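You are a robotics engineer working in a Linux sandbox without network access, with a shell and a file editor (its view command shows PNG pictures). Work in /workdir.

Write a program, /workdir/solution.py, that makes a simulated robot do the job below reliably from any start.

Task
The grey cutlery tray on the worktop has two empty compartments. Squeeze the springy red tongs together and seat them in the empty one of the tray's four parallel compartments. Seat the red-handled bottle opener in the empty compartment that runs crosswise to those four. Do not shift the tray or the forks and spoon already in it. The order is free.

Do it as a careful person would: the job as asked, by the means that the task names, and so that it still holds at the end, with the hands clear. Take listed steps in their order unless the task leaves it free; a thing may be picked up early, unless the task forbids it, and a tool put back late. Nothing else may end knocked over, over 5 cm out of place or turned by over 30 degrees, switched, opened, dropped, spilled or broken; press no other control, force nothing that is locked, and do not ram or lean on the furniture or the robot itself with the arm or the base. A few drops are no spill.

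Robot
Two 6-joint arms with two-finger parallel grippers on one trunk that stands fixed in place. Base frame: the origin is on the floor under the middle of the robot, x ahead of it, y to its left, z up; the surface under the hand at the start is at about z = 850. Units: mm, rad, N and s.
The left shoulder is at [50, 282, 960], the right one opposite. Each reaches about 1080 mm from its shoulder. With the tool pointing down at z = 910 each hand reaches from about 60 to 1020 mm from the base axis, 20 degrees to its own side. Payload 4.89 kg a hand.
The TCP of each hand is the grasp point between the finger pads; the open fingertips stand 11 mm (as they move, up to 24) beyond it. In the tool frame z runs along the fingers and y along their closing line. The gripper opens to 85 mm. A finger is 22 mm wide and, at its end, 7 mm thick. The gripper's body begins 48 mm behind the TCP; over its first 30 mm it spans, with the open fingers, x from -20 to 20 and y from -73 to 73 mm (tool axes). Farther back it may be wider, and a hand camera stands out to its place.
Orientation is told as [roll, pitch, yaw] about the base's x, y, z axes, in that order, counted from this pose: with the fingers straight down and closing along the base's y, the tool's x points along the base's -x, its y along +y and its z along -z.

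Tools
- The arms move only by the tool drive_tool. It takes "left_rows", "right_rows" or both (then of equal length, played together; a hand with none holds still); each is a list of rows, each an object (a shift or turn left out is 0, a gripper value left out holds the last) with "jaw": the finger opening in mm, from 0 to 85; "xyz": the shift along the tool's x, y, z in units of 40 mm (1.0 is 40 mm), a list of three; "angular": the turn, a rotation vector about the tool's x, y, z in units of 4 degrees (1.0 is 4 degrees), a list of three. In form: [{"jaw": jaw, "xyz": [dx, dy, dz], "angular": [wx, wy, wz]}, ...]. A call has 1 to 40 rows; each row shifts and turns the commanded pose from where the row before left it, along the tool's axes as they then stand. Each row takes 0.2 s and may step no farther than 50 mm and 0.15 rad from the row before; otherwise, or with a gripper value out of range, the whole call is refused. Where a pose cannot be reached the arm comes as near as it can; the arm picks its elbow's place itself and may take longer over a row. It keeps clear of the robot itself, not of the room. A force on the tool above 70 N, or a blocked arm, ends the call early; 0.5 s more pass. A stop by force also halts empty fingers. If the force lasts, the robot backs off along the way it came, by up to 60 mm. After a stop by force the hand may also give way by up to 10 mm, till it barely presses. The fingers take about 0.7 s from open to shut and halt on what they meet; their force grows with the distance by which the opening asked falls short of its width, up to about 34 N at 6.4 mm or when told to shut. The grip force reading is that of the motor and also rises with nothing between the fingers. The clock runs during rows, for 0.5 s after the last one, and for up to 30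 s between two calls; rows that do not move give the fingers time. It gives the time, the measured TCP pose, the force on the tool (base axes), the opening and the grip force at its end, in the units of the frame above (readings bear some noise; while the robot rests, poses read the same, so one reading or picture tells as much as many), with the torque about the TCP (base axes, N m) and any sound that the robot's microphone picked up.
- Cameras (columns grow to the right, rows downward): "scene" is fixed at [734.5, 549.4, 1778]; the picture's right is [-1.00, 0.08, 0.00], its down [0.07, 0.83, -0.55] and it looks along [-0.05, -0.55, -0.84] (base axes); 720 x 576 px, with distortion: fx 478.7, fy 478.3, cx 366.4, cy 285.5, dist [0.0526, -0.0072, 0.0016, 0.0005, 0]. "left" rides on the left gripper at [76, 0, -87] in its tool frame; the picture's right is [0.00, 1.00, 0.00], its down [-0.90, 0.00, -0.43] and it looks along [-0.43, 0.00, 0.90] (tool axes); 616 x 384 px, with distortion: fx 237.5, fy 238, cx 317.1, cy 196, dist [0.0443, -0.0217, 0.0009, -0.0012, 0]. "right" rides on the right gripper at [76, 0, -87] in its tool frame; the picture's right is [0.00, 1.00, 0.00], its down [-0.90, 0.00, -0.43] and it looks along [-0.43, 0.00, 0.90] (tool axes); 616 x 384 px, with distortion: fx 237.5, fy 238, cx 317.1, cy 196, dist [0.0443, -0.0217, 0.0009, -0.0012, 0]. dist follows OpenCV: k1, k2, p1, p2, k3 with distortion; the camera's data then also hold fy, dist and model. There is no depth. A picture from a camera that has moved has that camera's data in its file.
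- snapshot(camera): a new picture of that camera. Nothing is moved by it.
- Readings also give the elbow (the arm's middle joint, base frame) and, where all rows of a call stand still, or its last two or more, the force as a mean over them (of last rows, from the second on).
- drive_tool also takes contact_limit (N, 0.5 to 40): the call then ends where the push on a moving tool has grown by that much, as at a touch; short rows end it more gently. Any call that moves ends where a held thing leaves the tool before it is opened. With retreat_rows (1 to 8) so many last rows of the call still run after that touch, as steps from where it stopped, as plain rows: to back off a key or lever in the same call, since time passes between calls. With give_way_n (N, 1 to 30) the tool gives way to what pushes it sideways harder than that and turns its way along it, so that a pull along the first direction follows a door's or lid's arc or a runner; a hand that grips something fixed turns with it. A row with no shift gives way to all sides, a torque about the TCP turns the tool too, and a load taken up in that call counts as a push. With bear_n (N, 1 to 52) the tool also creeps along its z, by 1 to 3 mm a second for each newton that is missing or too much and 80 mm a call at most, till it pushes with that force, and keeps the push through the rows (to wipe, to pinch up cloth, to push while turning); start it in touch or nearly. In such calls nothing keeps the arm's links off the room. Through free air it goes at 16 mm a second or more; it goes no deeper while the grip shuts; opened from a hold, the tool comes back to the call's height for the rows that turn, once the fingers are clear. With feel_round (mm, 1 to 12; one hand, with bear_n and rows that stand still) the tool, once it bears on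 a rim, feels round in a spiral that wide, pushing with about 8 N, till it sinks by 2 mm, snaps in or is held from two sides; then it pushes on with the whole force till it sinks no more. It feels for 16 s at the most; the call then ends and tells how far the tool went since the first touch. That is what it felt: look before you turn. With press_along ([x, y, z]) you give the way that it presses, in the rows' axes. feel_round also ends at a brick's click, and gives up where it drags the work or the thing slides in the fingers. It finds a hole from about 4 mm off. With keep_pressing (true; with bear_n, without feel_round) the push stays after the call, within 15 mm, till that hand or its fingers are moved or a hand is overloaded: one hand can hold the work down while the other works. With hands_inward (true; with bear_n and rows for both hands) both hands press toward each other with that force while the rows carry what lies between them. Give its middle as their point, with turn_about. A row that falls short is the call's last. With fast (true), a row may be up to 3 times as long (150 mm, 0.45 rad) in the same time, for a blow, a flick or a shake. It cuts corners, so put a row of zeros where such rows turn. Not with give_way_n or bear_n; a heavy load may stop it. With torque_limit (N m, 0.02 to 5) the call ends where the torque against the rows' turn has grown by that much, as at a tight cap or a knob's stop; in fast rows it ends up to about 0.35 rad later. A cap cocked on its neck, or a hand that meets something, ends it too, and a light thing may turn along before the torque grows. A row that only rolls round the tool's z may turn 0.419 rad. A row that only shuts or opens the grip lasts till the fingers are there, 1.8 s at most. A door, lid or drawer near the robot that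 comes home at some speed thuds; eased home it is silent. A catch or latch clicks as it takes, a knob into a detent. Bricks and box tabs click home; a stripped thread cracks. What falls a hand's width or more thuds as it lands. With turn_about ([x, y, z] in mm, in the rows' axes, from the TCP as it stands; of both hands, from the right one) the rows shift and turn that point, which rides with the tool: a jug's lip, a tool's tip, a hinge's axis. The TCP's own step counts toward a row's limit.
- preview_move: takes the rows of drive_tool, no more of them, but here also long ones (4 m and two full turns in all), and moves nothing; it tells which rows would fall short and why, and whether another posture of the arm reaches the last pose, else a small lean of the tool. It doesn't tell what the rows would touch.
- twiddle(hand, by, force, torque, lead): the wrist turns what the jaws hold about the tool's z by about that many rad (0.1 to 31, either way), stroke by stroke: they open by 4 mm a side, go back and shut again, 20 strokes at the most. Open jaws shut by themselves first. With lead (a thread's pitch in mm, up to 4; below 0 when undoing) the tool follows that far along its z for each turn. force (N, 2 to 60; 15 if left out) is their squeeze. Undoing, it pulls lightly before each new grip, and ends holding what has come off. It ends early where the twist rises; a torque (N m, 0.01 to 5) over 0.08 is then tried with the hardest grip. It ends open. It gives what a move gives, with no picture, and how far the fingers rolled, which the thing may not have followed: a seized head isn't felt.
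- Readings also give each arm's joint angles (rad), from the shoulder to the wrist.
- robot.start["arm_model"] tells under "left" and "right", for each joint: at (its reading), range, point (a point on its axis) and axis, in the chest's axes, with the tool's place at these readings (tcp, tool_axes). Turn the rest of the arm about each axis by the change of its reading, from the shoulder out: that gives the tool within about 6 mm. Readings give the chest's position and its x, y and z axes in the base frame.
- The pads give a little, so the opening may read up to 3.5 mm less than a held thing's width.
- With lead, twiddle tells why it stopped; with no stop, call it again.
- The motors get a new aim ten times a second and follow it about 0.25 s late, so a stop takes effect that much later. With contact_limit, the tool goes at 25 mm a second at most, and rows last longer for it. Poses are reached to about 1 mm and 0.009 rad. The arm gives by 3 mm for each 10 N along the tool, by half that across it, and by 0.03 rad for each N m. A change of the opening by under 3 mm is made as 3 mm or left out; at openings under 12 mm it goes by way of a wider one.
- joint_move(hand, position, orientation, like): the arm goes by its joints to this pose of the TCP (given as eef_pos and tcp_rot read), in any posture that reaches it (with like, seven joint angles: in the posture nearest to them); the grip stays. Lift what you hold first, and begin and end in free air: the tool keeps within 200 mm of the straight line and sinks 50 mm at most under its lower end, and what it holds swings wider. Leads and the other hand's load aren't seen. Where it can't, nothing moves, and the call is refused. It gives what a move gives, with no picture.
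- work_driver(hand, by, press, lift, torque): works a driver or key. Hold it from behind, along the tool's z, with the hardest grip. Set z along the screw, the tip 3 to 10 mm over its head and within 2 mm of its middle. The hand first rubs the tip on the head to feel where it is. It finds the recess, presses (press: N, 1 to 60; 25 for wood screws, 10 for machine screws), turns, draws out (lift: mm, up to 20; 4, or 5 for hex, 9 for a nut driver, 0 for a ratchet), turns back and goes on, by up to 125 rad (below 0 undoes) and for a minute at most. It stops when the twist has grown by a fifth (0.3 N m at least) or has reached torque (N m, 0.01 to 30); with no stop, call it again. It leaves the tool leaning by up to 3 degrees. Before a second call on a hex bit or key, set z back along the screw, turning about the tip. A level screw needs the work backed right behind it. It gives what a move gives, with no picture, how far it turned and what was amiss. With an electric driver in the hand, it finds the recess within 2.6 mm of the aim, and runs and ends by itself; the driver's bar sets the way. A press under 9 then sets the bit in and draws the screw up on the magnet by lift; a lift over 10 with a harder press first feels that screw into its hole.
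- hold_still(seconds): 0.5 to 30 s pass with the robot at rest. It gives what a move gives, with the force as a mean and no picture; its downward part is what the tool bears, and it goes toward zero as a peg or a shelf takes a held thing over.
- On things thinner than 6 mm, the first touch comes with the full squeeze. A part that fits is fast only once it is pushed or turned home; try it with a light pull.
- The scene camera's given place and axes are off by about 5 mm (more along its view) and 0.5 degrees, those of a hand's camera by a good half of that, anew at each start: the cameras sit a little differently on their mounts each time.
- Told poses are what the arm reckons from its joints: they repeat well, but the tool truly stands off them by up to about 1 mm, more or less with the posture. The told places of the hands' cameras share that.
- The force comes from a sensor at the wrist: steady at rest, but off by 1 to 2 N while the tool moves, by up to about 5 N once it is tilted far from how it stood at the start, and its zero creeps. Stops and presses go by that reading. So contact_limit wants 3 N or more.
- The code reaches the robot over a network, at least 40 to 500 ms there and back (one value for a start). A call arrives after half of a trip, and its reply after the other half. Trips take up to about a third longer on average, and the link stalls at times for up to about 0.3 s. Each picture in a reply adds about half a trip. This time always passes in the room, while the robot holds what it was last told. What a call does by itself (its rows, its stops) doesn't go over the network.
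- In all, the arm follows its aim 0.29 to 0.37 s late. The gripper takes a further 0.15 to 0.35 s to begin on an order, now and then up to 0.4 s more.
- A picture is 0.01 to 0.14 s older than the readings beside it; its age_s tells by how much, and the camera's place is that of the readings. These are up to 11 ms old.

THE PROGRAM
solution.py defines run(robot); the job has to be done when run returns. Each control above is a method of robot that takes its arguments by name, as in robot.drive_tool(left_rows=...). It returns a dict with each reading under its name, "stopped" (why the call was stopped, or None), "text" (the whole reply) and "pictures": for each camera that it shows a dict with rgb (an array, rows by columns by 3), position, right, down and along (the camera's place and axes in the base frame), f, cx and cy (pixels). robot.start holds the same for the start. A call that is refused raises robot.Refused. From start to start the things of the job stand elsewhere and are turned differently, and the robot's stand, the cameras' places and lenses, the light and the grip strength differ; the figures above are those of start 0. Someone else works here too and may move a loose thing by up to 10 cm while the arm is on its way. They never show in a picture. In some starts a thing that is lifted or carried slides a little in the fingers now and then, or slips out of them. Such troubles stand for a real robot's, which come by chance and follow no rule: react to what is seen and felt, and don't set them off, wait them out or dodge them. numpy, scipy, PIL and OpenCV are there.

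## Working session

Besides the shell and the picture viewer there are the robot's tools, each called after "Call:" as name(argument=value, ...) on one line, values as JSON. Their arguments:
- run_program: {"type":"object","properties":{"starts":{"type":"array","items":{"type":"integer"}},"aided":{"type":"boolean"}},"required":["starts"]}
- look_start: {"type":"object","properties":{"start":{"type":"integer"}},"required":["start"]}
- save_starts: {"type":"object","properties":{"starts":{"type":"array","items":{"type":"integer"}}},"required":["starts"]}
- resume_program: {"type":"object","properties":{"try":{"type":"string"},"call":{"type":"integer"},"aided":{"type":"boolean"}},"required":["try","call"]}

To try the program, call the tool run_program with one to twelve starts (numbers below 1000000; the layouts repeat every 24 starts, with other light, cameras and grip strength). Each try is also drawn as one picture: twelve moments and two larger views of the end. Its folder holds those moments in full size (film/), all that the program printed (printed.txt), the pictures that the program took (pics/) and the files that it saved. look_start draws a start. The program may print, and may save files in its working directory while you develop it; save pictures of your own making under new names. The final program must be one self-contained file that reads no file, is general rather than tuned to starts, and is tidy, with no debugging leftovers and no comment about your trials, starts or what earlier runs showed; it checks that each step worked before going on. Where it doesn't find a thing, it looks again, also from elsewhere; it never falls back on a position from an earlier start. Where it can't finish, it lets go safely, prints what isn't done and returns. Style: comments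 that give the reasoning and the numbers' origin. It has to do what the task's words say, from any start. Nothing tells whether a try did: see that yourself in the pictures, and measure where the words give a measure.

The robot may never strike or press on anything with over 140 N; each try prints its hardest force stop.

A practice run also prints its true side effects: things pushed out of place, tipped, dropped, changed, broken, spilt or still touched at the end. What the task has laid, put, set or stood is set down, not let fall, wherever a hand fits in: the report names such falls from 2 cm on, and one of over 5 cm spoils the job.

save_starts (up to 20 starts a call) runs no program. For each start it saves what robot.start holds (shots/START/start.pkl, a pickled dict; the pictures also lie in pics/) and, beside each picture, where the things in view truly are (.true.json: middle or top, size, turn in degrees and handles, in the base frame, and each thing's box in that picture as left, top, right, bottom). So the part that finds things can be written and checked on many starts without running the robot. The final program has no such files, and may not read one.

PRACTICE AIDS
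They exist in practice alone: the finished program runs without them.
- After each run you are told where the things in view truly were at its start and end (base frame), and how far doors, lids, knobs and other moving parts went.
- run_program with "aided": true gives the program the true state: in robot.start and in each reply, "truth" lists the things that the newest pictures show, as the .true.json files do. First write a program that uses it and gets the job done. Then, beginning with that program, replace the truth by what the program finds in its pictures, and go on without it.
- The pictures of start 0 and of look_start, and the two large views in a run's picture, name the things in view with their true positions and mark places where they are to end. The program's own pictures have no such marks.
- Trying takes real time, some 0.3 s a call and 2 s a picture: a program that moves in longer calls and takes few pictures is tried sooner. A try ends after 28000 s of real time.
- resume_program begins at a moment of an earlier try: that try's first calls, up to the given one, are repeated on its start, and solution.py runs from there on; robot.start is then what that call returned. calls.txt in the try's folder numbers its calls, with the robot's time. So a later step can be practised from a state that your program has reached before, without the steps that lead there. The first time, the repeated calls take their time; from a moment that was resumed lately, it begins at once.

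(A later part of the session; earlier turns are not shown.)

Call:
run_program(starts=[124,125,126,127,128,129,130,131,132,133,134,135])

```text
start 124: the program ran to its end; ended at 314 s after 121 calls; force stops 0; side effects: bottle opener tipped; picture: runs/036_start124/film.png
truly, at the start (base frame, mm): tongs middle [566.0, -392.0, 865.0], turned -55.0 degrees; cutlery tray top [738.0, -79.0, 854.0], turned -8.0 degrees; bottle opener middle [639.0, 488.0, 862.0], turned -7.0 degrees; cutlery tray top [662.0, 105.0, 854.0], turned -8.0 degrees; tumbler middle [765.0, -290.0, 896.0], turned -90.0 degrees; fork middle [615.0, -79.0, 865.0], turned 82.0 degrees; fork middle [521.0, -59.0, 865.0], turned 82.0 degrees; cereal bowl middle [810.0, 320.0, 884.0], turned -90.0 degrees; fork middle [552.0, -41.0, 865.0], turned 82.0 degrees; spoon middle [668.0, -80.0, 863.0], turned 84.0 degrees; cutlery tray middle [642.0, -31.0, 875.0], turned -8.0 degrees; fork middle [592.0, -39.0, 865.0], turned 82.0 degrees; mug middle [775.0, -460.0, 897.0], turned -110.0 degrees; sponge middle [780.0, 480.0, 866.0]; toaster cancel button middle [875.0, -290.0, 888.0], slid to -0.0 (shut 0.0, open 2.0); toaster browning dial middle [871.0, -350.0, 888.0], turned to 100.0 degrees (shut 0.0, open 250.0)
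truly, at the end (base frame, mm): tongs middle [749.0, -81.0, 869.0], turned -103.0 degrees; cutlery tray top [738.0, -79.0, 854.0], turned -8.0 degrees; bottle opener middle [668.0, 102.0, 861.0], turned 172.0 degrees; cutlery tray top [662.0, 105.0, 854.0], turned -8.0 degrees; mug middle [775.0, -460.0, 897.0], turned -110.0 degrees; sponge middle [780.0, 480.0, 866.0]; mug middle [780.0, -640.0, 897.0], turned -75.0 degrees; tumbler middle [765.0, -290.0, 896.0], turned -90.0 degrees; cereal bowl middle [810.0, 320.0, 884.0], turned -90.0 degrees; slice of bread middle [759.0, 710.0, 863.0]
truly, parts that move: toaster cancel button slides from 0 (shut) to 2 (open) mm: -0 at the start, -0 to -0 on the way, -0 at the end; toaster browning dial turns from 0 (shut) to 250 (open) degrees: 100 at the start, 100 to 100 on the way, 100 at the end; top right drawer slides from 0 (shut) to 400 (open) mm: 0 at the start, 0 to 0 on the way, 0 at the end; toaster lever slides from 0 (shut) to 76 (open) mm: -0 at the start, -0 to -0 on the way, -0 at the end; kettle switch turns from 0 (shut) to 14 (open) degrees: 0 at the start, 0 to 0 on the way, 0 at the end
Looking again: something was in the way to the tongs.
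Looking again: the left arm was stopped: stopped in row 5 (left hand): the held thing left the tool; the commanded pose is now the measured one.
tongs: seated
bottle opener: seated

start 125: the program ran to its end; ended at 265 s after 106 calls; force stops 0; side effects: none; picture: runs/036_start125/film.png
truly, at the start (base frame, mm): tongs middle [545.0, -383.0, 865.0], turned -84.0 degrees; cutlery tray top [606.0, 60.0, 854.0], turned 85.0 degrees; bottle opener middle [548.0, 397.0, 862.0], turned -124.0 degrees; cutlery tray top [427.0, -27.0, 854.0], turned 85.0 degrees; cereal bowl middle [760.0, 270.0, 884.0], turned -90.0 degrees; sponge middle [730.0, 430.0, 866.0]; dish brush middle [885.0, 290.0, 870.0], turned -87.0 degrees; fork middle [579.0, -129.0, 865.0], turned 175.0 degrees; fork middle [575.0, -88.0, 865.0], turned 175.0 degrees; fork middle [599.0, -159.0, 865.0], turned 175.0 degrees; cutlery tray middle [564.0, -39.0, 875.0], turned 85.0 degrees; fork middle [613.0, -63.0, 865.0], turned 175.0 degrees; spoon middle [612.0, -10.0, 863.0], turned 177.0 degrees; sink plug middle [860.0, 480.0, 863.0], turned -90.0 degrees; top left drawer middle [642.0, 328.0, 689.0], slid to 0.0 (shut 0.0, open 400.0); teaspoon middle [975.0, 220.0, 857.0], turned -86.0 degrees
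truly, at the end (base frame, mm): tongs middle [607.0, 70.0, 869.0], turned -9.0 degrees; cutlery tray top [606.0, 60.0, 854.0], turned 85.0 degrees; bottle opener middle [426.0, -29.0, 866.0], turned -95.0 degrees; cutlery tray top [427.0, -26.0, 854.0], turned 85.0 degrees; mug middle [725.0, -510.0, 897.0], turned -110.0 degrees; sponge middle [730.0, 430.0, 866.0]; tumbler middle [715.0, -340.0, 896.0], turned -90.0 degrees; slice of bread middle [709.0, 660.0, 863.0]; mug middle [730.0, -690.0, 897.0], turned -75.0 degrees; side plate middle [710.0, 660.0, 860.0], turned -90.0 degrees; toaster browning dial middle [822.0, -400.0, 888.0], turned to 100.0 degrees (shut 0.0, open 250.0); fork middle [599.0, -158.0, 865.0], turned 175.0 degrees; cereal bowl middle [760.0, 270.0, 884.0], turned -90.0 degrees; toaster cancel button middle [825.0, -340.0, 888.0], slid to -0.0 (shut 0.0, open 2.0); fork middle [579.0, -129.0, 865.0], turned 175.0 degrees
truly, parts that move: top left drawer slides from 0 (shut) to 400 (open) mm: 0 at the start, 0 to 0 on the way, 0 at the end; top right drawer slides from 0 (shut) to 400 (open) mm: 0 at the start, 0 to 0 on the way, 0 at the end; toaster browning dial turns from 0 (shut) to 250 (open) degrees: 100 at the start, 100 to 100 on the way, 100 at the end; toaster cancel button slides from 0 (shut) to 2 (open) mm: -0 at the start, -0 to -0 on the way, -0 at the end; toaster lever slides from 0 (shut) to 76 (open) mm: -0 at the start, -0 to -0 on the way, -0 at the end
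Looking again: the bottle opener no longer lay where seen.
tongs: seated
bottle opener: seated

start 126: the program ran to its end; ended at 466 s after 161 calls; force stops 0; side effects: none; picture: runs/036_start126/film.png
truly, at the start (base frame, mm): tongs middle [530.0, -352.0, 865.0], turned -154.0 degrees; cutlery tray top [677.0, -172.0, 854.0], turned -90.0 degrees; bottle opener middle [573.0, 358.0, 862.0], turned -88.0 degrees; cutlery tray top [848.0, -70.0, 854.0], turned -90.0 degrees; cereal bowl middle [760.0, 220.0, 884.0], turned -90.0 degrees; fork middle [665.0, 46.0, 865.0], turned 0.0 degrees; sponge middle [730.0, 380.0, 866.0]; fork middle [687.0, 18.0, 865.0], turned 0.0 degrees; spoon middle [665.0, -103.0, 863.0], turned 2.0 degrees; fork middle [695.0, -22.0, 865.0], turned 0.0 degrees; fork middle [659.0, -50.0, 865.0], turned 0.0 degrees; dish brush middle [885.0, 240.0, 870.0], turned -87.0 degrees; cutlery tray middle [710.0, -70.0, 875.0], turned -90.0 degrees; tumbler middle [715.0, -390.0, 896.0], turned -90.0 degrees; sink plug middle [860.0, 430.0, 863.0], turned -90.0 degrees; top left drawer middle [642.0, 278.0, 689.0], slid to 0.0 (shut 0.0, open 400.0)
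truly, at the end (base frame, mm): tongs middle [678.0, -182.0, 869.0], turned 176.0 degrees; cutlery tray top [679.0, -172.0, 854.0], turned -90.0 degrees; bottle opener middle [851.0, -64.0, 866.0], turned -91.0 degrees; cutlery tray top [850.0, -70.0, 854.0], turned -90.0 degrees; tumbler middle [715.0, -390.0, 896.0], turned -90.0 degrees; mug middle [725.0, -560.0, 897.0], turned -110.0 degrees; sponge middle [730.0, 380.0, 866.0]; slice of bread middle [709.0, 610.0, 863.0]; side plate middle [710.0, 610.0, 860.0], turned -90.0 degrees; toaster browning dial middle [821.0, -450.0, 888.0], turned to 100.0 degrees (shut 0.0, open 250.0); toaster cancel button middle [825.0, -390.0, 888.0], slid to -0.0 (shut 0.0, open 2.0); mug middle [730.0, -740.0, 897.0], turned -75.0 degrees; cereal bowl middle [760.0, 220.0, 884.0], turned -90.0 degrees
truly, parts that move: top left drawer slides from 0 (shut) to 400 (open) mm: 0 at the start, 0 to 0 on the way, 0 at the end; toaster browning dial turns from 0 (shut) to 250 (open) degrees: 100 at the start, 100 to 100 on the way, 100 at the end; toaster lever slides from 0 (shut) to 76 (open) mm: -0 at the start, -0 to -0 on the way, -0 at the end; toaster cancel button slides from 0 (shut) to 2 (open) mm: -0 at the start, -0 to -0 on the way, -0 at the end; dial turns from 0 (shut) to 355 (open) degrees: 0 at the start, 0 to 0 on the way, 0 at the end
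Looking again: the right arm was stopped: stopped in row 5 (right hand): the held thing left the tool; the commanded pose is now the measured one.
Looking again: the tongs tipped in the fingers.
tongs: seated
bottle opener: seated

start 127: the program ran to its end; ended at 292 s after 107 calls; force stops 0; side effects: none; picture: runs/036_start127/film.png
truly, at the start (base frame, mm): tongs middle [537.0, -334.0, 865.0], turned 98.0 degrees; cutlery tray top [665.0, -141.0, 854.0], turned -90.0 degrees; bottle opener middle [458.0, 384.0, 862.0], turned -72.0 degrees; cutlery tray top [836.0, -40.0, 854.0], turned -90.0 degrees; tumbler middle [715.0, -340.0, 896.0], turned -90.0 degrees; mug middle [725.0, -510.0, 897.0], turned -110.0 degrees; fork middle [653.0, 77.0, 865.0], turned 0.0 degrees; toaster cancel button middle [825.0, -340.0, 888.0], slid to -0.0 (shut 0.0, open 2.0); toaster browning dial middle [821.0, -400.0, 888.0], turned to 100.0 degrees (shut 0.0, open 250.0); fork middle [675.0, 49.0, 865.0], turned 0.0 degrees; cereal bowl middle [760.0, 270.0, 884.0], turned -90.0 degrees; toaster lever middle [931.0, -370.0, 976.0], slid to -0.0 (shut 0.0, open 76.0); fork middle [647.0, -19.0, 865.0], turned 0.0 degrees; fork middle [683.0, 9.0, 865.0], turned 0.0 degrees; cutlery tray middle [698.0, -39.0, 875.0], turned -90.0 degrees; spoon middle [653.0, -72.0, 863.0], turned 2.0 degrees
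truly, at the end (base frame, mm): tongs middle [665.0, -152.0, 869.0], turned 176.0 degrees; cutlery tray top [665.0, -141.0, 854.0], turned -90.0 degrees; bottle opener middle [837.0, -41.0, 866.0], turned -90.0 degrees; cutlery tray top [837.0, -40.0, 854.0], turned -90.0 degrees; mug middle [725.0, -510.0, 897.0], turned -110.0 degrees; tumbler middle [715.0, -340.0, 896.0], turned -90.0 degrees; sponge middle [730.0, 430.0, 866.0]; slice of bread middle [709.0, 660.0, 863.0]; mug middle [730.0, -690.0, 897.0], turned -75.0 degrees; side plate middle [710.0, 660.0, 860.0], turned -90.0 degrees; toaster browning dial middle [821.0, -400.0, 888.0], turned to 100.0 degrees (shut 0.0, open 250.0); cereal bowl middle [760.0, 270.0, 884.0], turned -90.0 degrees; toaster cancel button middle [825.0, -340.0, 888.0], slid to -0.0 (shut 0.0, open 2.0)
truly, parts that move: toaster cancel button slides from 0 (shut) to 2 (open) mm: -0 at the start, -0 to -0 on the way, -0 at the end; toaster browning dial turns from 0 (shut) to 250 (open) degrees: 100 at the start, 100 to 100 on the way, 100 at the end; toaster lever slides from 0 (shut) to 76 (open) mm: -0 at the start, -0 to -0 on the way, -0 at the end; kettle switch turns from 0 (shut) to 14 (open) degrees: 0 at the start, 0 to 0 on the way, 0 at the end; top left drawer slides from 0 (shut) to 400 (open) mm: 0 at the start, 0 to 0 on the way, 0 at the end; dial turns from 0 (shut) to 355 (open) degrees: 0 at the start, 0 to 0 on the way, 0 at the end
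Looking again: the tongs no longer lay where seen.
tongs: seated
bottle opener: seated

start 128: the program ran to its end; ended at 207 s after 86 calls; force stops 0; side effects: none; picture: runs/036_start128/film.png
truly, at the start (base frame, mm): tongs middle [526.0, -398.0, 865.0], turned -92.0 degrees; cutlery tray top [793.0, 43.0, 854.0], turned 98.0 degrees; bottle opener middle [507.0, 190.0, 862.0], turned 60.0 degrees; cutlery tray top [638.0, -83.0, 854.0], turned 98.0 degrees; cereal bowl middle [810.0, 270.0, 884.0], turned -90.0 degrees; tumbler middle [765.0, -340.0, 896.0], turned -90.0 degrees; sponge middle [780.0, 430.0, 866.0]; fork middle [811.0, -147.0, 865.0], turned -172.0 degrees; mug middle [775.0, -510.0, 897.0], turned -110.0 degrees; fork middle [797.0, -108.0, 865.0], turned -172.0 degrees; spoon middle [815.0, -24.0, 863.0], turned -170.0 degrees; dish brush middle [935.0, 290.0, 870.0], turned -87.0 degrees; fork middle [836.0, -171.0, 865.0], turned -172.0 degrees; cutlery tray middle [775.0, -63.0, 875.0], turned 98.0 degrees; toaster cancel button middle [875.0, -340.0, 888.0], slid to -0.0 (shut 0.0, open 2.0); toaster browning dial middle [871.0, -400.0, 888.0], turned to 100.0 degrees (shut 0.0, open 250.0)
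truly, at the end (base frame, mm): tongs middle [792.0, 52.0, 869.0], turned 5.0 degrees; cutlery tray top [794.0, 42.0, 854.0], turned 98.0 degrees; bottle opener middle [640.0, -83.0, 866.0], turned 99.0 degrees; cutlery tray top [639.0, -84.0, 854.0], turned 98.0 degrees; mug middle [775.0, -510.0, 897.0], turned -110.0 degrees; tumbler middle [765.0, -340.0, 896.0], turned -90.0 degrees; sponge middle [780.0, 430.0, 866.0]; slice of bread middle [759.0, 660.0, 863.0]; side plate middle [760.0, 660.0, 860.0], turned -90.0 degrees; mug middle [780.0, -690.0, 897.0], turned -75.0 degrees
truly, parts that move: toaster cancel button slides from 0 (shut) to 2 (open) mm: -0 at the start, -0 to -0 on the way, -0 at the end; toaster browning dial turns from 0 (shut) to 250 (open) degrees: 100 at the start, 100 to 100 on the way, 100 at the end; toaster lever slides from 0 (shut) to 76 (open) mm: -0 at the start, -0 to -0 on the way, -0 at the end
tongs: seated
bottle opener: seated

start 129: the program ran to its end; ended at 227 s after 86 calls; force stops 0; side effects: none; picture: runs/036_start129/film.png
truly, at the start (base frame, mm): tongs middle [490.0, -371.0, 865.0], turned 47.0 degrees; cutlery tray top [627.0, -72.0, 854.0], turned -90.0 degrees; bottle opener middle [484.0, 263.0, 862.0], turned -160.0 degrees; cutlery tray top [798.0, 30.0, 854.0], turned -90.0 degrees; tumbler middle [665.0, -290.0, 896.0], turned -90.0 degrees; fork middle [615.0, 146.0, 865.0], turned 0.0 degrees; fork middle [637.0, 118.0, 865.0], turned 0.0 degrees; fork middle [609.0, 50.0, 865.0], turned 0.0 degrees; fork middle [645.0, 78.0, 865.0], turned 0.0 degrees; cutlery tray middle [660.0, 30.0, 875.0], turned -90.0 degrees; spoon middle [615.0, -3.0, 863.0],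 turned 2.0 degrees; toaster cancel button middle [775.0, -290.0, 888.0], slid to -0.0 (shut 0.0, open 2.0); mug middle [675.0, -460.0, 897.0], turned -110.0 degrees; toaster browning dial middle [771.0, -350.0, 888.0], turned to 100.0 degrees (shut 0.0, open 250.0); cereal bowl middle [710.0, 320.0, 884.0], turned -90.0 degrees; toaster lever middle [881.0, -320.0, 976.0], slid to -0.0 (shut 0.0, open 76.0)
truly, at the end (base frame, mm): tongs middle [627.0, -82.0, 869.0], turned 176.0 degrees; cutlery tray top [627.0, -72.0, 854.0], turned -90.0 degrees; bottle opener middle [797.0, 27.0, 866.0], turned -90.0 degrees; cutlery tray top [799.0, 30.0, 854.0], turned -90.0 degrees; mug middle [675.0, -460.0, 897.0], turned -110.0 degrees; sponge middle [680.0, 480.0, 866.0]; mug middle [680.0, -640.0, 897.0], turned -75.0 degrees; tumbler middle [665.0, -290.0, 896.0], turned -90.0 degrees; cereal bowl middle [710.0, 320.0, 884.0], turned -90.0 degrees; toaster browning dial middle [771.0, -350.0, 888.0], turned to 100.0 degrees (shut 0.0, open 250.0); slice of bread middle [659.0, 710.0, 863.0]; side plate middle [660.0, 710.0, 860.0], turned -90.0 degrees; toaster cancel button middle [775.0, -290.0, 888.0], slid to -0.0 (shut 0.0, open 2.0); sink plug middle [810.0, 530.0, 863.0], turned -90.0 degrees; kettle switch middle [813.0, -628.0, 888.0], turned to 0.0 degrees (shut 0.0, open 14.0); fork middle [616.0, 146.0, 865.0], turned 0.0 degrees
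truly, parts that move: toaster cancel button slides from 0 (shut) to 2 (open) mm: -0 at the start, -0 to -0 on the way, -0 at the end; toaster browning dial turns from 0 (shut) to 250 (open) degrees: 100 at the start, 100 to 100 on the way, 100 at the end; toaster lever slides from 0 (shut) to 76 (open) mm: -0 at the start, -0 to -0 on the way, -0 at the end; kettle switch turns from 0 (shut) to 14 (open) degrees: 0 at the start, 0 to 0 on the way, 0 at the end; dial turns from 0 (shut) to 355 (open) degrees: 0 at the start, 0 to 0 on the way, 0 at the end; spray bottle trigger turns from 0 (shut) to 20 (open) degrees: -0 at the start, -0 to -0 on the way, -0 at the end
tongs: seated
bottle opener: seated

start 130: the program ran to its end; ended at 280 s after 107 calls; force stops 0; side effects: none; picture: runs/036_start130/film.png
truly, at the start (base frame, mm): tongs middle [541.0, -527.0, 865.0], turned 136.0 degrees; cutlery tray top [727.0, -172.0, 854.0], turned -90.0 degrees; bottle opener middle [541.0, 202.0, 862.0], turned 112.0 degrees; cutlery tray top [898.0, -70.0, 854.0], turned -90.0 degrees; fork middle [715.0, 46.0, 865.0], turned 0.0 degrees; fork middle [737.0, 18.0, 865.0], turned 0.0 degrees; cereal bowl middle [810.0, 220.0, 884.0], turned -90.0 degrees; fork middle [709.0, -50.0, 865.0], turned 0.0 degrees; fork middle [745.0, -22.0, 865.0], turned 0.0 degrees; tumbler middle [765.0, -390.0, 896.0], turned -90.0 degrees; cutlery tray middle [760.0, -70.0, 875.0], turned -90.0 degrees; spoon middle [715.0, -103.0, 863.0], turned 2.0 degrees; sponge middle [780.0, 380.0, 866.0]
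truly, at the end (base frame, mm): tongs middle [728.0, -179.0, 869.0], turned 177.0 degrees; cutlery tray top [728.0, -171.0, 854.0], turned -90.0 degrees; bottle opener middle [900.0, -68.0, 866.0], turned 90.0 degrees; cutlery tray top [899.0, -69.0, 854.0], turned -90.0 degrees; tumbler middle [765.0, -390.0, 896.0], turned -90.0 degrees; mug middle [780.0, -562.0, 897.0], turned -101.0 degrees; sponge middle [780.0, 380.0, 866.0]; slice of bread middle [759.0, 610.0, 863.0]; side plate middle [760.0, 610.0, 860.0], turned -90.0 degrees
truly, parts that move: toaster browning dial turns from 0 (shut) to 250 (open) degrees: 100 at the start, 100 to 100 on the way, 100 at the end; toaster cancel button slides from 0 (shut) to 2 (open) mm: -0 at the start, -0 to -0 on the way, -0 at the end; toaster lever slides from 0 (shut) to 76 (open) mm: -0 at the start, -0 to -0 on the way, -0 at the end; kettle switch turns from 0 (shut) to 14 (open) degrees: 0 at the start, 0 to 0 on the way, 0 at the end; top right drawer slides from 0 (shut) to 400 (open) mm: 0 at the start, 0 to 0 on the way, 0 at the end; dial turns from 0 (shut) to 355 (open) degrees: 0 at the start, 0 to 0 on the way, 0 at the end
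Looking again: the tongs no longer lay where seen.
tongs: seated
bottle opener: seated

start 131: the program ran to its end; ended at 263 s after 106 calls; force stops 0; side effects: none; picture: runs/036_start131/film.png
truly, at the start (base frame, mm): tongs middle [556.0, -429.0, 865.0], turned -96.0 degrees; cutlery tray top [590.0, 67.0, 854.0], turned 105.0 degrees; bottle opener middle [524.0, 459.0, 862.0], turned -16.0 degrees; cutlery tray top [450.0, -75.0, 854.0], turned 105.0 degrees; fork middle [628.0, -119.0, 865.0], turned -165.0 degrees; tumbler middle [665.0, -340.0, 896.0], turned -90.0 degrees; fork middle [657.0, -141.0, 865.0], turned -165.0 degrees; fork middle [611.0, -83.0, 865.0], turned -165.0 degrees; cereal bowl middle [710.0, 270.0, 884.0], turned -90.0 degrees; cutlery tray middle [584.0, -40.0, 875.0], turned 105.0 degrees; fork middle [638.0, -47.0, 865.0], turned -165.0 degrees; spoon middle [619.0, 3.0, 863.0], turned -163.0 degrees; toaster cancel button middle [775.0, -340.0, 888.0], slid to -0.0 (shut 0.0, open 2.0); sponge middle [680.0, 430.0, 866.0]; mug middle [675.0, -510.0, 897.0], turned -110.0 degrees; toaster browning dial middle [771.0, -400.0, 888.0], turned to 100.0 degrees (shut 0.0, open 250.0)
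truly, at the end (base frame, mm): tongs middle [589.0, 77.0, 869.0], turned 11.0 degrees; cutlery tray top [591.0, 67.0, 854.0], turned 105.0 degrees; bottle opener middle [452.0, -77.0, 866.0], turned -75.0 degrees; cutlery tray top [451.0, -74.0, 854.0], turned 105.0 degrees; mug middle [675.0, -510.0, 897.0], turned -110.0 degrees; sponge middle [680.0, 430.0, 866.0]; tumbler middle [665.0, -340.0, 896.0], turned -90.0 degrees; mug middle [680.0, -690.0, 897.0], turned -75.0 degrees; slice of bread middle [659.0, 660.0, 863.0]; side plate middle [660.0, 660.0, 860.0], turned -90.0 degrees; toaster browning dial middle [771.0, -400.0, 888.0], turned to 100.0 degrees (shut 0.0, open 250.0); cereal bowl middle [710.0, 270.0, 884.0], turned -90.0 degrees; toaster cancel button middle [775.0, -340.0, 888.0], slid to -0.0 (shut 0.0, open 2.0); sink plug middle [810.0, 480.0, 863.0], turned -90.0 degrees; toaster lever middle [881.0, -370.0, 976.0], slid to -0.0 (shut 0.0, open 76.0); fork middle [657.0, -141.0, 865.0], turned -165.0 degrees
truly, parts that move: toaster cancel button slides from 0 (shut) to 2 (open) mm: -0 at the start, -0 to -0 on the way, -0 at the end; toaster browning dial turns from 0 (shut) to 250 (open) degrees: 100 at the start, 100 to 100 on the way, 100 at the end; toaster lever slides from 0 (shut) to 76 (open) mm: -0 at the start, -0 to -0 on the way, -0 at the end
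Looking again: the tongs no longer lay where seen.
tongs: seated
bottle opener: seated

start 132: the program ran to its end; ended at 229 s after 86 calls; force stops 0; side effects: none; picture: runs/036_start132/film.png
truly, at the start (base frame, mm): tongs middle [463.0, -437.0, 865.0], turned -113.0 degrees; cutlery tray top [737.0, -108.0, 854.0], turned 8.0 degrees; bottle opener middle [520.0, 226.0, 862.0], turned -37.0 degrees; cutlery tray top [612.0, 48.0, 854.0], turned 8.0 degrees; cereal bowl middle [760.0, 220.0, 884.0], turned -90.0 degrees; fork middle [522.0, -149.0, 865.0], turned 98.0 degrees; sponge middle [730.0, 380.0, 866.0]; fork middle [547.0, -124.0, 865.0], turned 98.0 degrees; tumbler middle [715.0, -390.0, 896.0], turned -90.0 degrees; fork middle [585.0, -110.0, 865.0], turned 98.0 degrees; cutlery tray middle [631.0, -89.0, 875.0], turned 8.0 degrees; fork middle [618.0, -142.0, 865.0], turned 98.0 degrees; spoon middle [670.0, -129.0, 863.0], turned 100.0 degrees; dish brush middle [885.0, 240.0, 870.0], turned -87.0 degrees
truly, at the end (base frame, mm): tongs middle [747.0, -106.0, 869.0], turned -86.0 degrees; cutlery tray top [737.0, -108.0, 854.0], turned 8.0 degrees; bottle opener middle [615.0, 50.0, 866.0], turned -172.0 degrees; cutlery tray top [612.0, 48.0, 854.0], turned 8.0 degrees; tumbler middle [715.0, -390.0, 896.0], turned -90.0 degrees; mug middle [725.0, -560.0, 897.0], turned -110.0 degrees; sponge middle [730.0, 380.0, 866.0]; slice of bread middle [709.0, 610.0, 863.0]; side plate middle [710.0, 610.0, 860.0], turned -90.0 degrees; toaster browning dial middle [822.0, -450.0, 888.0], turned to 100.0 degrees (shut 0.0, open 250.0); toaster cancel button middle [825.0, -390.0, 888.0], slid to -0.0 (shut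 0.0, open 2.0); mug middle [730.0, -740.0, 897.0], turned -75.0 degrees; fork middle [522.0, -149.0, 865.0], turned 98.0 degrees; cereal bowl middle [760.0, 220.0, 884.0], turned -90.0 degrees
truly, parts that move: toaster cancel button slides from 0 (shut) to 2 (open) mm: -0 at the start, -0 to -0 on the way, -0 at the end; toaster browning dial turns from 0 (shut) to 250 (open) degrees: 100 at the start, 100 to 100 on the way, 100 at the end; top right drawer slides from 0 (shut) to 400 (open) mm: 0 at the start, 0 to 0 on the way, 0 at the end; toaster lever slides from 0 (shut) to 76 (open) mm: -0 at the start, -0 to -0 on the way, -0 at the end
tongs: seated
bottle opener: seated

start 133: the program ran to its end; ended at 225 s after 87 calls; force stops 0; side effects: none; picture: runs/036_start133/film.png
truly, at the start (base frame, mm): tongs middle [514.0, -355.0, 865.0], turned 150.0 degrees; cutlery tray top [550.0, -194.0, 854.0], turned -88.0 degrees; bottle opener middle [574.0, 288.0, 862.0], turned 10.0 degrees; cutlery tray top [717.0, -85.0, 854.0], turned -88.0 degrees; tumbler middle [715.0, -390.0, 896.0], turned -90.0 degrees; fork middle [529.0, 23.0, 865.0], turned 2.0 degrees; fork middle [552.0, -4.0, 865.0], turned 2.0 degrees; spoon middle [535.0, -126.0, 863.0], turned 4.0 degrees; cereal bowl middle [760.0, 220.0, 884.0], turned -90.0 degrees; fork middle [562.0, -44.0, 865.0], turned 2.0 degrees; cutlery tray middle [579.0, -91.0, 875.0], turned -88.0 degrees; mug middle [725.0, -560.0, 897.0], turned -110.0 degrees; fork middle [527.0, -73.0, 865.0], turned 2.0 degrees; sponge middle [730.0, 380.0, 866.0]; toaster cancel button middle [825.0, -390.0, 888.0], slid to -0.0 (shut 0.0, open 2.0); toaster browning dial middle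 [822.0, -450.0, 888.0], turned to 100.0 degrees (shut 0.0, open 250.0)
truly, at the end (base frame, mm): tongs middle [551.0, -203.0, 869.0], turned 179.0 degrees; cutlery tray top [550.0, -193.0, 854.0], turned -88.0 degrees; bottle opener middle [718.0, -82.0, 866.0], turned 92.0 degrees; cutlery tray top [717.0, -84.0, 854.0], turned -88.0 degrees; tumbler middle [715.0, -390.0, 896.0], turned -90.0 degrees; mug middle [725.0, -560.0, 897.0], turned -110.0 degrees; sponge middle [730.0, 380.0, 866.0]; slice of bread middle [709.0, 610.0, 863.0]; side plate middle [710.0, 610.0, 860.0], turned -90.0 degrees; toaster browning dial middle [822.0, -450.0, 888.0], turned to 100.0 degrees (shut 0.0, open 250.0); toaster cancel button middle [825.0, -390.0, 888.0], slid to -0.0 (shut 0.0, open 2.0); mug middle [730.0, -740.0, 897.0], turned -75.0 degrees; spoon middle [535.0, -125.0, 863.0], turned 4.0 degrees; cereal bowl middle [760.0, 220.0, 884.0], turned -90.0 degrees
truly, parts that move: toaster cancel button slides from 0 (shut) to 2 (open) mm: -0 at the start, -0 to -0 on the way, -0 at the end; toaster browning dial turns from 0 (shut) to 250 (open) degrees: 100 at the start, 100 to 100 on the way, 100 at the end; top right drawer slides from 0 (shut) to 400 (open) mm: 0 at the start, 0 to 0 on the way, 0 at the end; toaster lever slides from 0 (shut) to 76 (open) mm: -0 at the start, -0 to -0 on the way, -0 at the end
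tongs: seated
bottle opener: seated

start 134: the program ran to its end; ended at 857 s after 284 calls; force stops 0; side effects: none; picture: runs/036_start134/film.png
truly, at the start (base frame, mm): tongs middle [608.0, -295.0, 865.0], turned -77.0 degrees; cutlery tray top [727.0, -72.0, 854.0], turned -90.0 degrees; bottle opener middle [532.0, 364.0, 862.0], turned -180.0 degrees; cutlery tray top [898.0, 30.0, 854.0], turned -90.0 degrees; fork middle [715.0, 146.0, 865.0], turned 0.0 degrees; fork middle [737.0, 118.0, 865.0], turned 0.0 degrees; fork middle [709.0, 50.0, 865.0], turned 0.0 degrees; fork middle [745.0, 78.0, 865.0], turned 0.0 degrees; cutlery tray middle [760.0, 30.0, 875.0], turned -90.0 degrees; cereal bowl middle [810.0, 320.0, 884.0], turned -90.0 degrees; spoon middle [715.0, -3.0, 863.0], turned 2.0 degrees; sponge middle [780.0, 480.0, 866.0]
truly, at the end (base frame, mm): tongs middle [715.0, -60.0, 873.0], turned -3.0 degrees; cutlery tray top [717.0, -72.0, 854.0], turned -91.0 degrees; bottle opener middle [888.0, 25.0, 866.0], turned -91.0 degrees; cutlery tray top [890.0, 26.0, 854.0], turned -91.0 degrees; mug middle [775.0, -460.0, 897.0], turned -110.0 degrees; sponge middle [780.0, 480.0, 866.0]; mug middle [780.0, -640.0, 897.0], turned -75.0 degrees; tumbler middle [765.0, -290.0, 896.0], turned -90.0 degrees; cereal bowl middle [810.0, 320.0, 884.0], turned -90.0 degrees; slice of bread middle [759.0, 710.0, 863.0]
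truly, parts that move: toaster cancel button slides from 0 (shut) to 2 (open) mm: -0 at the start, -0 to -0 on the way, -0 at the end; top right drawer slides from 0 (shut) to 400 (open) mm: 0 at the start, 0 to 0 on the way, 0 at the end; toaster browning dial turns from 0 (shut) to 250 (open) degrees: 100 at the start, 100 to 100 on the way, 100 at the end; toaster lever slides from 0 (shut) to 76 (open) mm: -0 at the start, -0 to -0 on the way, -0 at the end; top left drawer slides from 0 (shut) to 400 (open) mm: 0 at the start, 0 to 0 on the way, 0 at the end; dial turns from 0 (shut) to 355 (open) degrees: 0 at the start, 0 to 0 on the way, 0 at the end; spray bottle trigger turns from 0 (shut) to 20 (open) degrees: -0 at the start, -0 to -0 on the way, -0 at the end
Looking again: something was in the way to the tongs.
Looking again: something was in the way to the tongs.
Looking again: something was in the way to the tongs.
Looking again: something was in the way to the tongs.
Looking again: something was in the way to the tongs.
Looking again: something was in the way to the tongs.
Looking again: something was in the way to the tongs.
Looking again: something was in the way to the tongs.
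Looking again: something was in the way to the tongs.
Looking again: something was in the way to the tongs.
tongs: NOT seated
bottle opener: seated

start 135: the program ran to its end; ended at 221 s after 86 calls; force stops 0; side effects: none; picture: runs/036_start135/film.png
truly, at the start (base frame, mm): tongs middle [594.0, -315.0, 865.0], turned -99.0 degrees; cutlery tray top [677.0, -122.0, 854.0], turned -90.0 degrees; bottle opener middle [560.0, 363.0, 862.0], turned 170.0 degrees; cutlery tray top [848.0, -20.0, 854.0], turned -90.0 degrees; cereal bowl middle [760.0, 270.0, 884.0], turned -90.0 degrees; tumbler middle [715.0, -340.0, 896.0], turned -90.0 degrees; fork middle [665.0, 96.0, 865.0], turned 0.0 degrees; sponge middle [730.0, 430.0, 866.0]; fork middle [687.0, 68.0, 865.0], turned 0.0 degrees; spoon middle [665.0, -53.0, 863.0], turned 2.0 degrees; cutlery tray middle [710.0, -20.0, 875.0], turned -90.0 degrees; fork middle [695.0, 28.0, 865.0], turned 0.0 degrees; fork middle [659.0, 0.0, 865.0], turned 0.0 degrees; toaster cancel button middle [825.0, -340.0, 888.0], slid to -0.0 (shut 0.0, open 2.0); mug middle [725.0, -510.0, 897.0], turned -110.0 degrees
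truly, at the end (base frame, mm): tongs middle [677.0, -131.0, 869.0], turned 177.0 degrees; cutlery tray top [677.0, -122.0, 854.0], turned -90.0 degrees; bottle opener middle [847.0, -19.0, 866.0], turned -90.0 degrees; cutlery tray top [848.0, -19.0, 854.0], turned -90.0 degrees; mug middle [725.0, -510.0, 897.0], turned -110.0 degrees; tumbler middle [715.0, -340.0, 896.0], turned -90.0 degrees; sponge middle [730.0, 430.0, 866.0]; slice of bread middle [709.0, 660.0, 863.0]; mug middle [730.0, -690.0, 897.0], turned -75.0 degrees; side plate middle [710.0, 660.0, 860.0], turned -90.0 degrees; toaster browning dial middle [821.0, -400.0, 888.0], turned to 100.0 degrees (shut 0.0, open 250.0); cereal bowl middle [760.0, 270.0, 884.0], turned -90.0 degrees; toaster cancel button middle [825.0, -340.0, 888.0], slid to -0.0 (shut 0.0, open 2.0)
truly, parts that move: toaster cancel button slides from 0 (shut) to 2 (open) mm: -0 at the start, -0 to -0 on the way, -0 at the end; toaster browning dial turns from 0 (shut) to 250 (open) degrees: 100 at the start, 100 to 100 on the way, 100 at the end; toaster lever slides from 0 (shut) to 76 (open) mm: -0 at the start, -0 to -0 on the way, -0 at the end; dial turns from 0 (shut) to 355 (open) degrees: 0 at the start, 0 to 0 on the way, 0 at the end
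tongs: seated
bottle opener: seated
```

```bash
cd /workdir; cp -r dev dev_bak6; cut -c1-170 runs/036_start134/notes.txt | head -70
```

```text
14 t34 survey right [688.2 28.9] 89.68 0 628.18 [-2.2 -3.7 0.7] [0.115 -0.126 -0.095]
20 t50 sight ton [566.7 -175.6 865.0][0.0 0.0 -77.6] 0.99 
20 t50 tray 3 True [691.5 29.8] 89.71 None
20 t50 plan right 98.00 [92.7 0.0 17.3][180.0 -17.2 0.0] 54 lift 1020.00 room 63.73 [-102.0 93.0 869.0][0.0 0.0 -90.0]s-0.033
23 t60 confirm [-0.264 -0.384] 0.10
25 t68 confirm [0.9 -0.2] -0.01
26 t72 jaw 0 12.80 25.30 [-1.0 -0.4 2.9]
28 t74 held 1.50 -0.50 0.99 
30 t79 held 0.50 -1.00 0.99 
32 t84 tray 1 True [689.8 30.1] 89.52 None
33 t84 held 0.25 -1.00 0.99 
35 t88 held 0.75 -1.00 1.00 
36 t96 stop 9 [688.4 -66.9 897.1] stopped in row 30 (right hand): the forc [1.1 0.7 -2.7]
36 t96 lowered dz 10.81 [689.8 30.1] 89.52
38 t101 stop 3 [688.7 -71.6 900.0] stopped in row 5 (right hand): the force [0.6 0.6 -1.7]
39 t103 jaw 36 36.50 1.10 [0.2 -0.3 -2.7]
48 t127 sight ton [595.1 -70.6 893.5][0.0 4.6 -1.1]s-0.023 0.97 
48 t127 tray 3 True [685.7 29.8] 89.24 None
48 t127 plan right 47.00 [47.0 0.0 18.1][180.0 0.0 0.0] 43 lift 1020.00 room 2.69 None
52 t144 confirm [1.3 -0.6] -0.00
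53 t152 stop 5 [643.6 -72.6 911.4] stopped in row 27 (right hand): the forc [-0.7 -0.5 -0.2]
54 t152 confirm [-3.1 -0.1] 0.08
55 t155 jaw 0 14.70 25.60 [2.5 1.0 -0.1]
57 t157 held 0.00 0.00 1.00 
59 t162 held -23.50 0.50 1.00 
61 t166 held -23.50 -1.00 1.00 
63 t178 stop 5 [576.2 -220.8 894.2] stopped in row 6 (right hand): the force [-0.5 0.0 1.2]
64 t180 jaw 20 22.10 6.20 [-0.100 0.200 0.500]
66 t186 lay_down 
74 t204 sight ton [567.9 -176.2 865.0][0.0 0.0 -78.2] 0.98 
74 t204 tray 3 True [687.6 30.5] 89.15 None
74 t204 plan right 98.00 [92.7 0.0 17.3][180.0 -17.2 0.0] 54 lift 1020.00 room 60.59 [-102.0 93.0 869.0][0.0 0.0 -90.0]s-0.033
77 t218 confirm [-0.7 -0.7] 0.16
79 t226 confirm [2.2 -0.0] -0.04
80 t229 jaw 0 12.80 26.00 [-1.0 0.0 3.4]
82 t231 held 2.00 0.00 0.99 
84 t236 held 0.75 0.00 0.99 
86 t240 tray 1 True [685.7 30.3] 88.88 None
87 t240 held 0.50 -0.50 0.99 
89 t244 held 0.75 -0.50 0.99 
90 t252 stop 9 [683.5 -66.9 894.1] stopped in row 31 (right hand): the forc [0.8 0.3 -0.9]
90 t252 lowered dz 7.81 [685.7 30.3] 88.88
92 t258 stop 3 [682.5 -71.8 895.8] stopped in row 6 (right hand): the force [0.6 0.4 0.5]
93 t260 jaw 36 36.50 1.00 [0.0 -0.3 -1.5]
102 t284 sight ton [589.1 -69.2 888.1][-0.4 3.3 -1.8]s-0.023 0.97 
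102 t284 tray 3 True [680.8 29.4] 88.58 None
102 t284 seated [-100.8 89.2 888.1][-0.4 3.3 -90.4]s-0.023
116 t322 survey left [751.5 28.0] -90.95 0 626.55 [1.1 -0.0 0.0] [0.346 0.064 0.054]
122 t338 sight bot [532.0 362.7 861.5][0.0 0.0 -179.8] 1.00 
122 t338 tray 3 True [754.0 28.0] -91.05 None
122 t338 plan left -10.00 [-14.8 0.0 15.6][180.0 -17.2 0.0] 37 lift 917.00 room 125.30 [0.0 138.0 865.5][0.0 0.0 0.0]
125 t350 confirm [0.1 -0.5] 0.06
127 t358 confirm [-1.1 -0.2] 0.02
128 t361 jaw 0 19.80 25.70 [0.9 -0.1 1.6]
132 t374 tray 1 True [751.3 27.3] -90.89 None
135 t389 lowered dz 1.78 [751.3 27.3] -90.89
136 t392 jaw 29 28.50 0.00 [2.6 -0.4 2.7]
145 t413 sight bot [889.4 25.0 861.5][0.0 0.0 -92.3] 0.99 
145 t413 tray 3 True [751.1 28.0] -90.93 None
145 t413 seated [0.7 138.4 861.5][0.0 0.0 -1.4]
151 t428 sight ton [588.1 -69.9 886.0][1.1 3.1 -1.3]s-0.022 0.97 
151 t428 tray 3 True [750.8 28.3] -90.92 None
151 t428 plan right 47.00 [47.0 0.0 18.1][180.0 0.0 0.0] 43 lift 1020.00 room 1.79 None
155 t448 confirm [1.6 0.2] -0.54
156 t455 stop 5 [638.3 -72.5 908.9] stopped in row 26 (right hand): the forc [-0.8 -0.7 -1.2]
157 t459 TROUBLE pick something was in the way to the tongs
165 t477 sight ton [588.6 -69.3 886.3][-0.3 2.9 -1.8]s-0.023 0.96 
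165 t477 tray 3 True [752.3 27.8] -91.43 None
165 t477 plan right 47.00 [41.7 0.0 17.3][180.0 -17.2 0.0] 43 lift 1020.00 room 1.38 None
169 t495 confirm [1.6 -0.3] -0.05
```

```bash
cd /workdir; cut -c1-170 runs/036_start124/notes.txt; echo; cut -c1-170 runs/036_start130/notes.txt | head -22
```

```text
8 t18 survey right [641.2 -31.9] -8.63 3 626.23 [0.7 -0.5 1.7] [-0.016 0.004 0.005]
14 t32 sight ton [480.6 -297.4 865.0][0.0 0.0 -54.7] 0.99 
14 t32 tray 3 True [642.4 -33.5] -8.66 None
14 t32 plan right 98.00 [92.7 0.0 17.3][180.0 -17.2 0.0] 54 lift 1020.00 room 76.37 [102.0 93.0 869.0][0.0 0.0 -90.0]s-0.033
18 t48 confirm [-0.121 -0.349] -0.01
19 t54 stop 5 [532.2 -371.6 888.8] stopped in row 27 (right hand): the forc [0.500 -0.200 -0.400]
20 t58 TROUBLE pick something was in the way to the tongs
28 t73 sight ton [511.3 -363.7 865.0][0.0 0.0 -59.0] 0.98 
34 t86 sight ton [511.5 -363.2 865.0][0.0 0.0 -59.0] 0.99 
34 t86 tray 3 True [642.8 -33.8] -8.73 None
34 t86 plan right 98.00 [92.7 0.0 17.3][180.0 -17.2 0.0] 54 lift 1020.00 room 111.85 [102.0 93.0 869.0][0.0 0.0 -90.0]s-0.033
37 t96 confirm [-0.103 -0.048] -0.01
39 t103 confirm [1.7 -0.4] 0.05
40 t106 jaw 0 12.80 22.70 [0.200 0.300 0.100]
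42 t108 held 0.75 -0.50 0.99 
44 t113 held 0.25 -0.50 0.99 
46 t117 tray 1 True [641.9 -31.3] -8.81 None
47 t117 held -1.00 5.00 0.99 
49 t121 held -2.00 7.50 0.99 
50 t130 stop 9 [737.1 -47.3 889.7] stopped in row 40 (right hand): the forc [0.3 0.1 0.7]
50 t130 lowered dz 3.41 [641.9 -31.3] -8.81
53 t138 jaw 36 36.00 0.00 [0.9 -0.1 0.6]
62 t158 sight ton [761.5 44.7 872.4][1.1 0.1 -100.6]s-0.038 0.96 
62 t158 tray 3 True [641.2 -31.5] -8.67 None
62 t158 seated [107.4 93.5 872.4][1.1 0.1 -91.9]s-0.038
70 t180 survey left [642.2 -32.9] -8.44 3 627.18 [0.9 -1.1 2.7] [0.156 -0.197 -0.046]
76 t194 sight bot [639.6 486.5 861.5][0.0 0.0 -7.3] 0.99 
76 t194 tray 3 True [642.7 -34.8] -8.70 None
76 t194 plan left -10.00 [-10.0 -0.0 16.4][180.0 0.0 180.0] 37 lift 950.00 room 66.85 [0.0 138.0 865.5][0.0 0.0 0.0]
79 t203 confirm [-1.1 0.8] 0.34
81 t210 confirm [-0.341 0.443] -0.36
82 t212 jaw 0 20.50 23.70 [-0.6 0.1 0.7]
83 t214 stop None [628.4 488.4 951.3] stopped in row 5 (left hand): the held t [-0.3 0.0 -0.8]
83 t214 TROUBLE put_in_tray the left arm was stopped: stopped in row 5 (left hand): the held thing
91 t230 sight bot [637.3 455.3 861.5][0.0 0.0 -60.7] 0.97 
91 t230 tray 3 True [642.7 -34.2] -8.97 None
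91 t230 plan left -10.00 [-10.0 0.0 16.4][180.0 0.0 0.0] 37 lift 950.00 room 48.41 [0.0 138.0 865.5][0.0 0.0 180.0]
94 t238 confirm [-1.9 -0.4] 0.34
96 t245 confirm [-2.5 -0.6] 0.00
97 t247 jaw 0 20.50 24.10 [-0.6 0.0 0.6]
101 t258 tray 1 True [642.5 -32.5] -8.41 None
104 t271 stop 9 [672.8 102.3 881.8] stopped in row 11 (left hand): the force [-0.4 -0.2 1.6]
104 t271 lowered dz -0.05 [642.5 -32.5] -8.41
105 t274 jaw 29 29.20 0.00 [-0.2 -0.7 0.3]
114 t294 sight bot [669.3 101.1 861.5][0.0 0.0 171.6] 1.00 
114 t294 tray 3 True [642.3 -33.1] -8.43 None
114 t294 seated [7.1 136.8 861.5][0.0 0.0 180.0]
120 t306 sight ton [762.3 43.7 872.5][3.4 -0.4 -100.5]s-0.039 0.95 
120 t306 tray 3 True [642.3 -33.1] -8.44 None
120 t306 seated [107.4 93.6 872.5][3.4 -0.4 -92.0]s-0.039

8 t20 survey right [760.7 -69.0] -90.35 3 625.74 [1.7 -1.2 0.0] [0.074 0.217 0.099]
14 t34 sight ton [643.1 -603.1 865.0][0.0 0.0 135.8] 0.99 
14 t34 tray 3 True [765.9 -67.7] -90.34 None
14 t34 plan right 98.00 [92.7 0.0 17.3][180.0 -17.2 0.0] 54 lift 1020.00 room 72.79 [102.0 93.0 869.0][0.0 0.0 -90.0]s-0.033
17 t46 confirm [-0.5 -0.1] -0.05
19 t52 TROUBLE confirm the tongs no longer lay where seen
28 t73 sight ton [756.7 -596.7 865.0][0.0 0.0 153.4] 0.96 
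34 t86 sight ton [756.7 -596.2 865.0][0.0 0.0 153.4] 0.97 
34 t86 tray 3 True [766.1 -67.2] -90.47 None
34 t86 plan right 98.00 [92.7 0.0 17.3][180.0 -17.2 0.0] 54 lift 1020.00 room 13.76 [102.0 93.0 869.0][0.0 0.0 -90.0]s-0.033
37 t97 confirm [-0.165 0.104] -0.01
39 t104 confirm [1.1 -0.2] -0.01
40 t107 jaw 0 12.80 36.10 [-1.9 0.0 2.9]
42 t109 held 2.00 -1.00 0.99 
44 t111 held 1.75 -1.00 0.99 
46 t116 tray 1 True [761.1 -69.0] -90.31 None
47 t116 held 1.00 -1.00 0.99 
49 t119 held 0.75 -1.00 0.99 
50 t127 stop 9 [763.7 -166.4 887.5] stopped in row 34 (right hand): the forc [-2.4 -1.4 1.7]
50 t127 lowered dz 1.21 [761.1 -69.0] -90.31
53 t134 jaw 36 35.60 0.10 [-2.1 -3.8 -1.9]
62 t155 sight ton [853.6 -170.0 874.7][-1.2 -0.4 179.0]s-0.038 0.94 
```

```bash
cd /workdir/dev; cat t18.py | head -50; ls ../runs/036_start134/pics | head -20; head -16 ../runs/036_start134/calls.txt; ls ../shots | head -80 | tr '\n' ' '
```

```text
import sys,glob,re
import lib as L
from lib import *
from common import picview
def sightings(r,name):
    LOG=pickle.load(open(r+'/log.pkl','rb'))
    snaps=[c[1] for c in LOG if c[0]=='call' and c[2]=='snapshot']
    pics=sorted(p for p in glob.glob(r+'/pics/*.png') if not p.split('/')[-1].startswith('000'))
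    for e in LOG:
        if e[0]=='note' and e[2]=='sight' and e[3]['shape']==name and e[3]['pose']:
            i=snaps.index(e[1])
            T=[c for c in LOG if c[0]=='call' and c[1]==e[1]][0][3].get('truth',[])
            T=[t for t in T if t['name']==name] or [e[3]['truth'].get(name)]
            yield e[1],[picview(L,p,85,e[3]['mount']) for p in pics[i-2:i+1]],Pose(*e[3]['pose']),T[0]
if __name__=='__main__':
  ims=[]
  for r in sorted(glob.glob('../runs/023_*')+glob.glob('../runs/022_*')+['../runs/020_start36']):
    for n,V,p,T in sightings(r,'bottle opener'):
        q,sh=fit_shape(V,Opener,p,(10,10,20,0,0.2,0.1,0))
        print(r[8:],n,T['centre'][2],T['tilt'],'fit z %.1f'%q.at[2],'tail z %.1f'%q.outer((-38,0,0))[2],'pitch %.1f'%np.degrees(np.arcsin(-q.axes[2,0])),'%.2f'%sh)
        if T['tilt']>150 or (len(ims)<4 and r.endswith('46')):
            ims.append(np.hstack([cv2.remap(v.rgb,v.project(p.outer(np.stack(np.meshgrid(np.arange(-80,85,.5),np.arange(-35,35,.5),[0.]),-1)[:,:,0])).astype(np.float32),None,cv2.INTER_CUBIC) for v in V]))
            cv2.putText(ims[-1],str(T['tilt']),(5,20),0,0.6,(0,0,255),2)
  cv2.imwrite('m0.png',np.vstack(ims)[...,::-1])
000_left.json
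000_left.png
000_right.json
000_right.png
000_scene.json
000_scene.png
006_right.json
006_right.png
008_right.json
008_right.png
011_right.json
011_right.png
014_right.json
014_right.png
017_right.json
017_right.png
019_right.json
019_right.png
023_right.json
023_right.png
1 5.3 s drive_tool
2 7.2 s drive_tool
3 10.7 s drive_tool
4 11.2 s snapshot
5 15.5 s drive_tool
6 16.0 s snapshot
7 20.4 s drive_tool
8 21.0 s snapshot
9 24.4 s drive_tool
10 25.0 s snapshot
11 29.4 s drive_tool
12 29.9 s snapshot
13 34.3 s drive_tool
14 34.7 s snapshot
15 40.2 s drive_tool
16 40.7 s snapshot
0 1 10 11 12 13 14 15 16 17 18 19 2 20 21 22 23 24 25 3 4 48 49 5 6 7 8 9 
```

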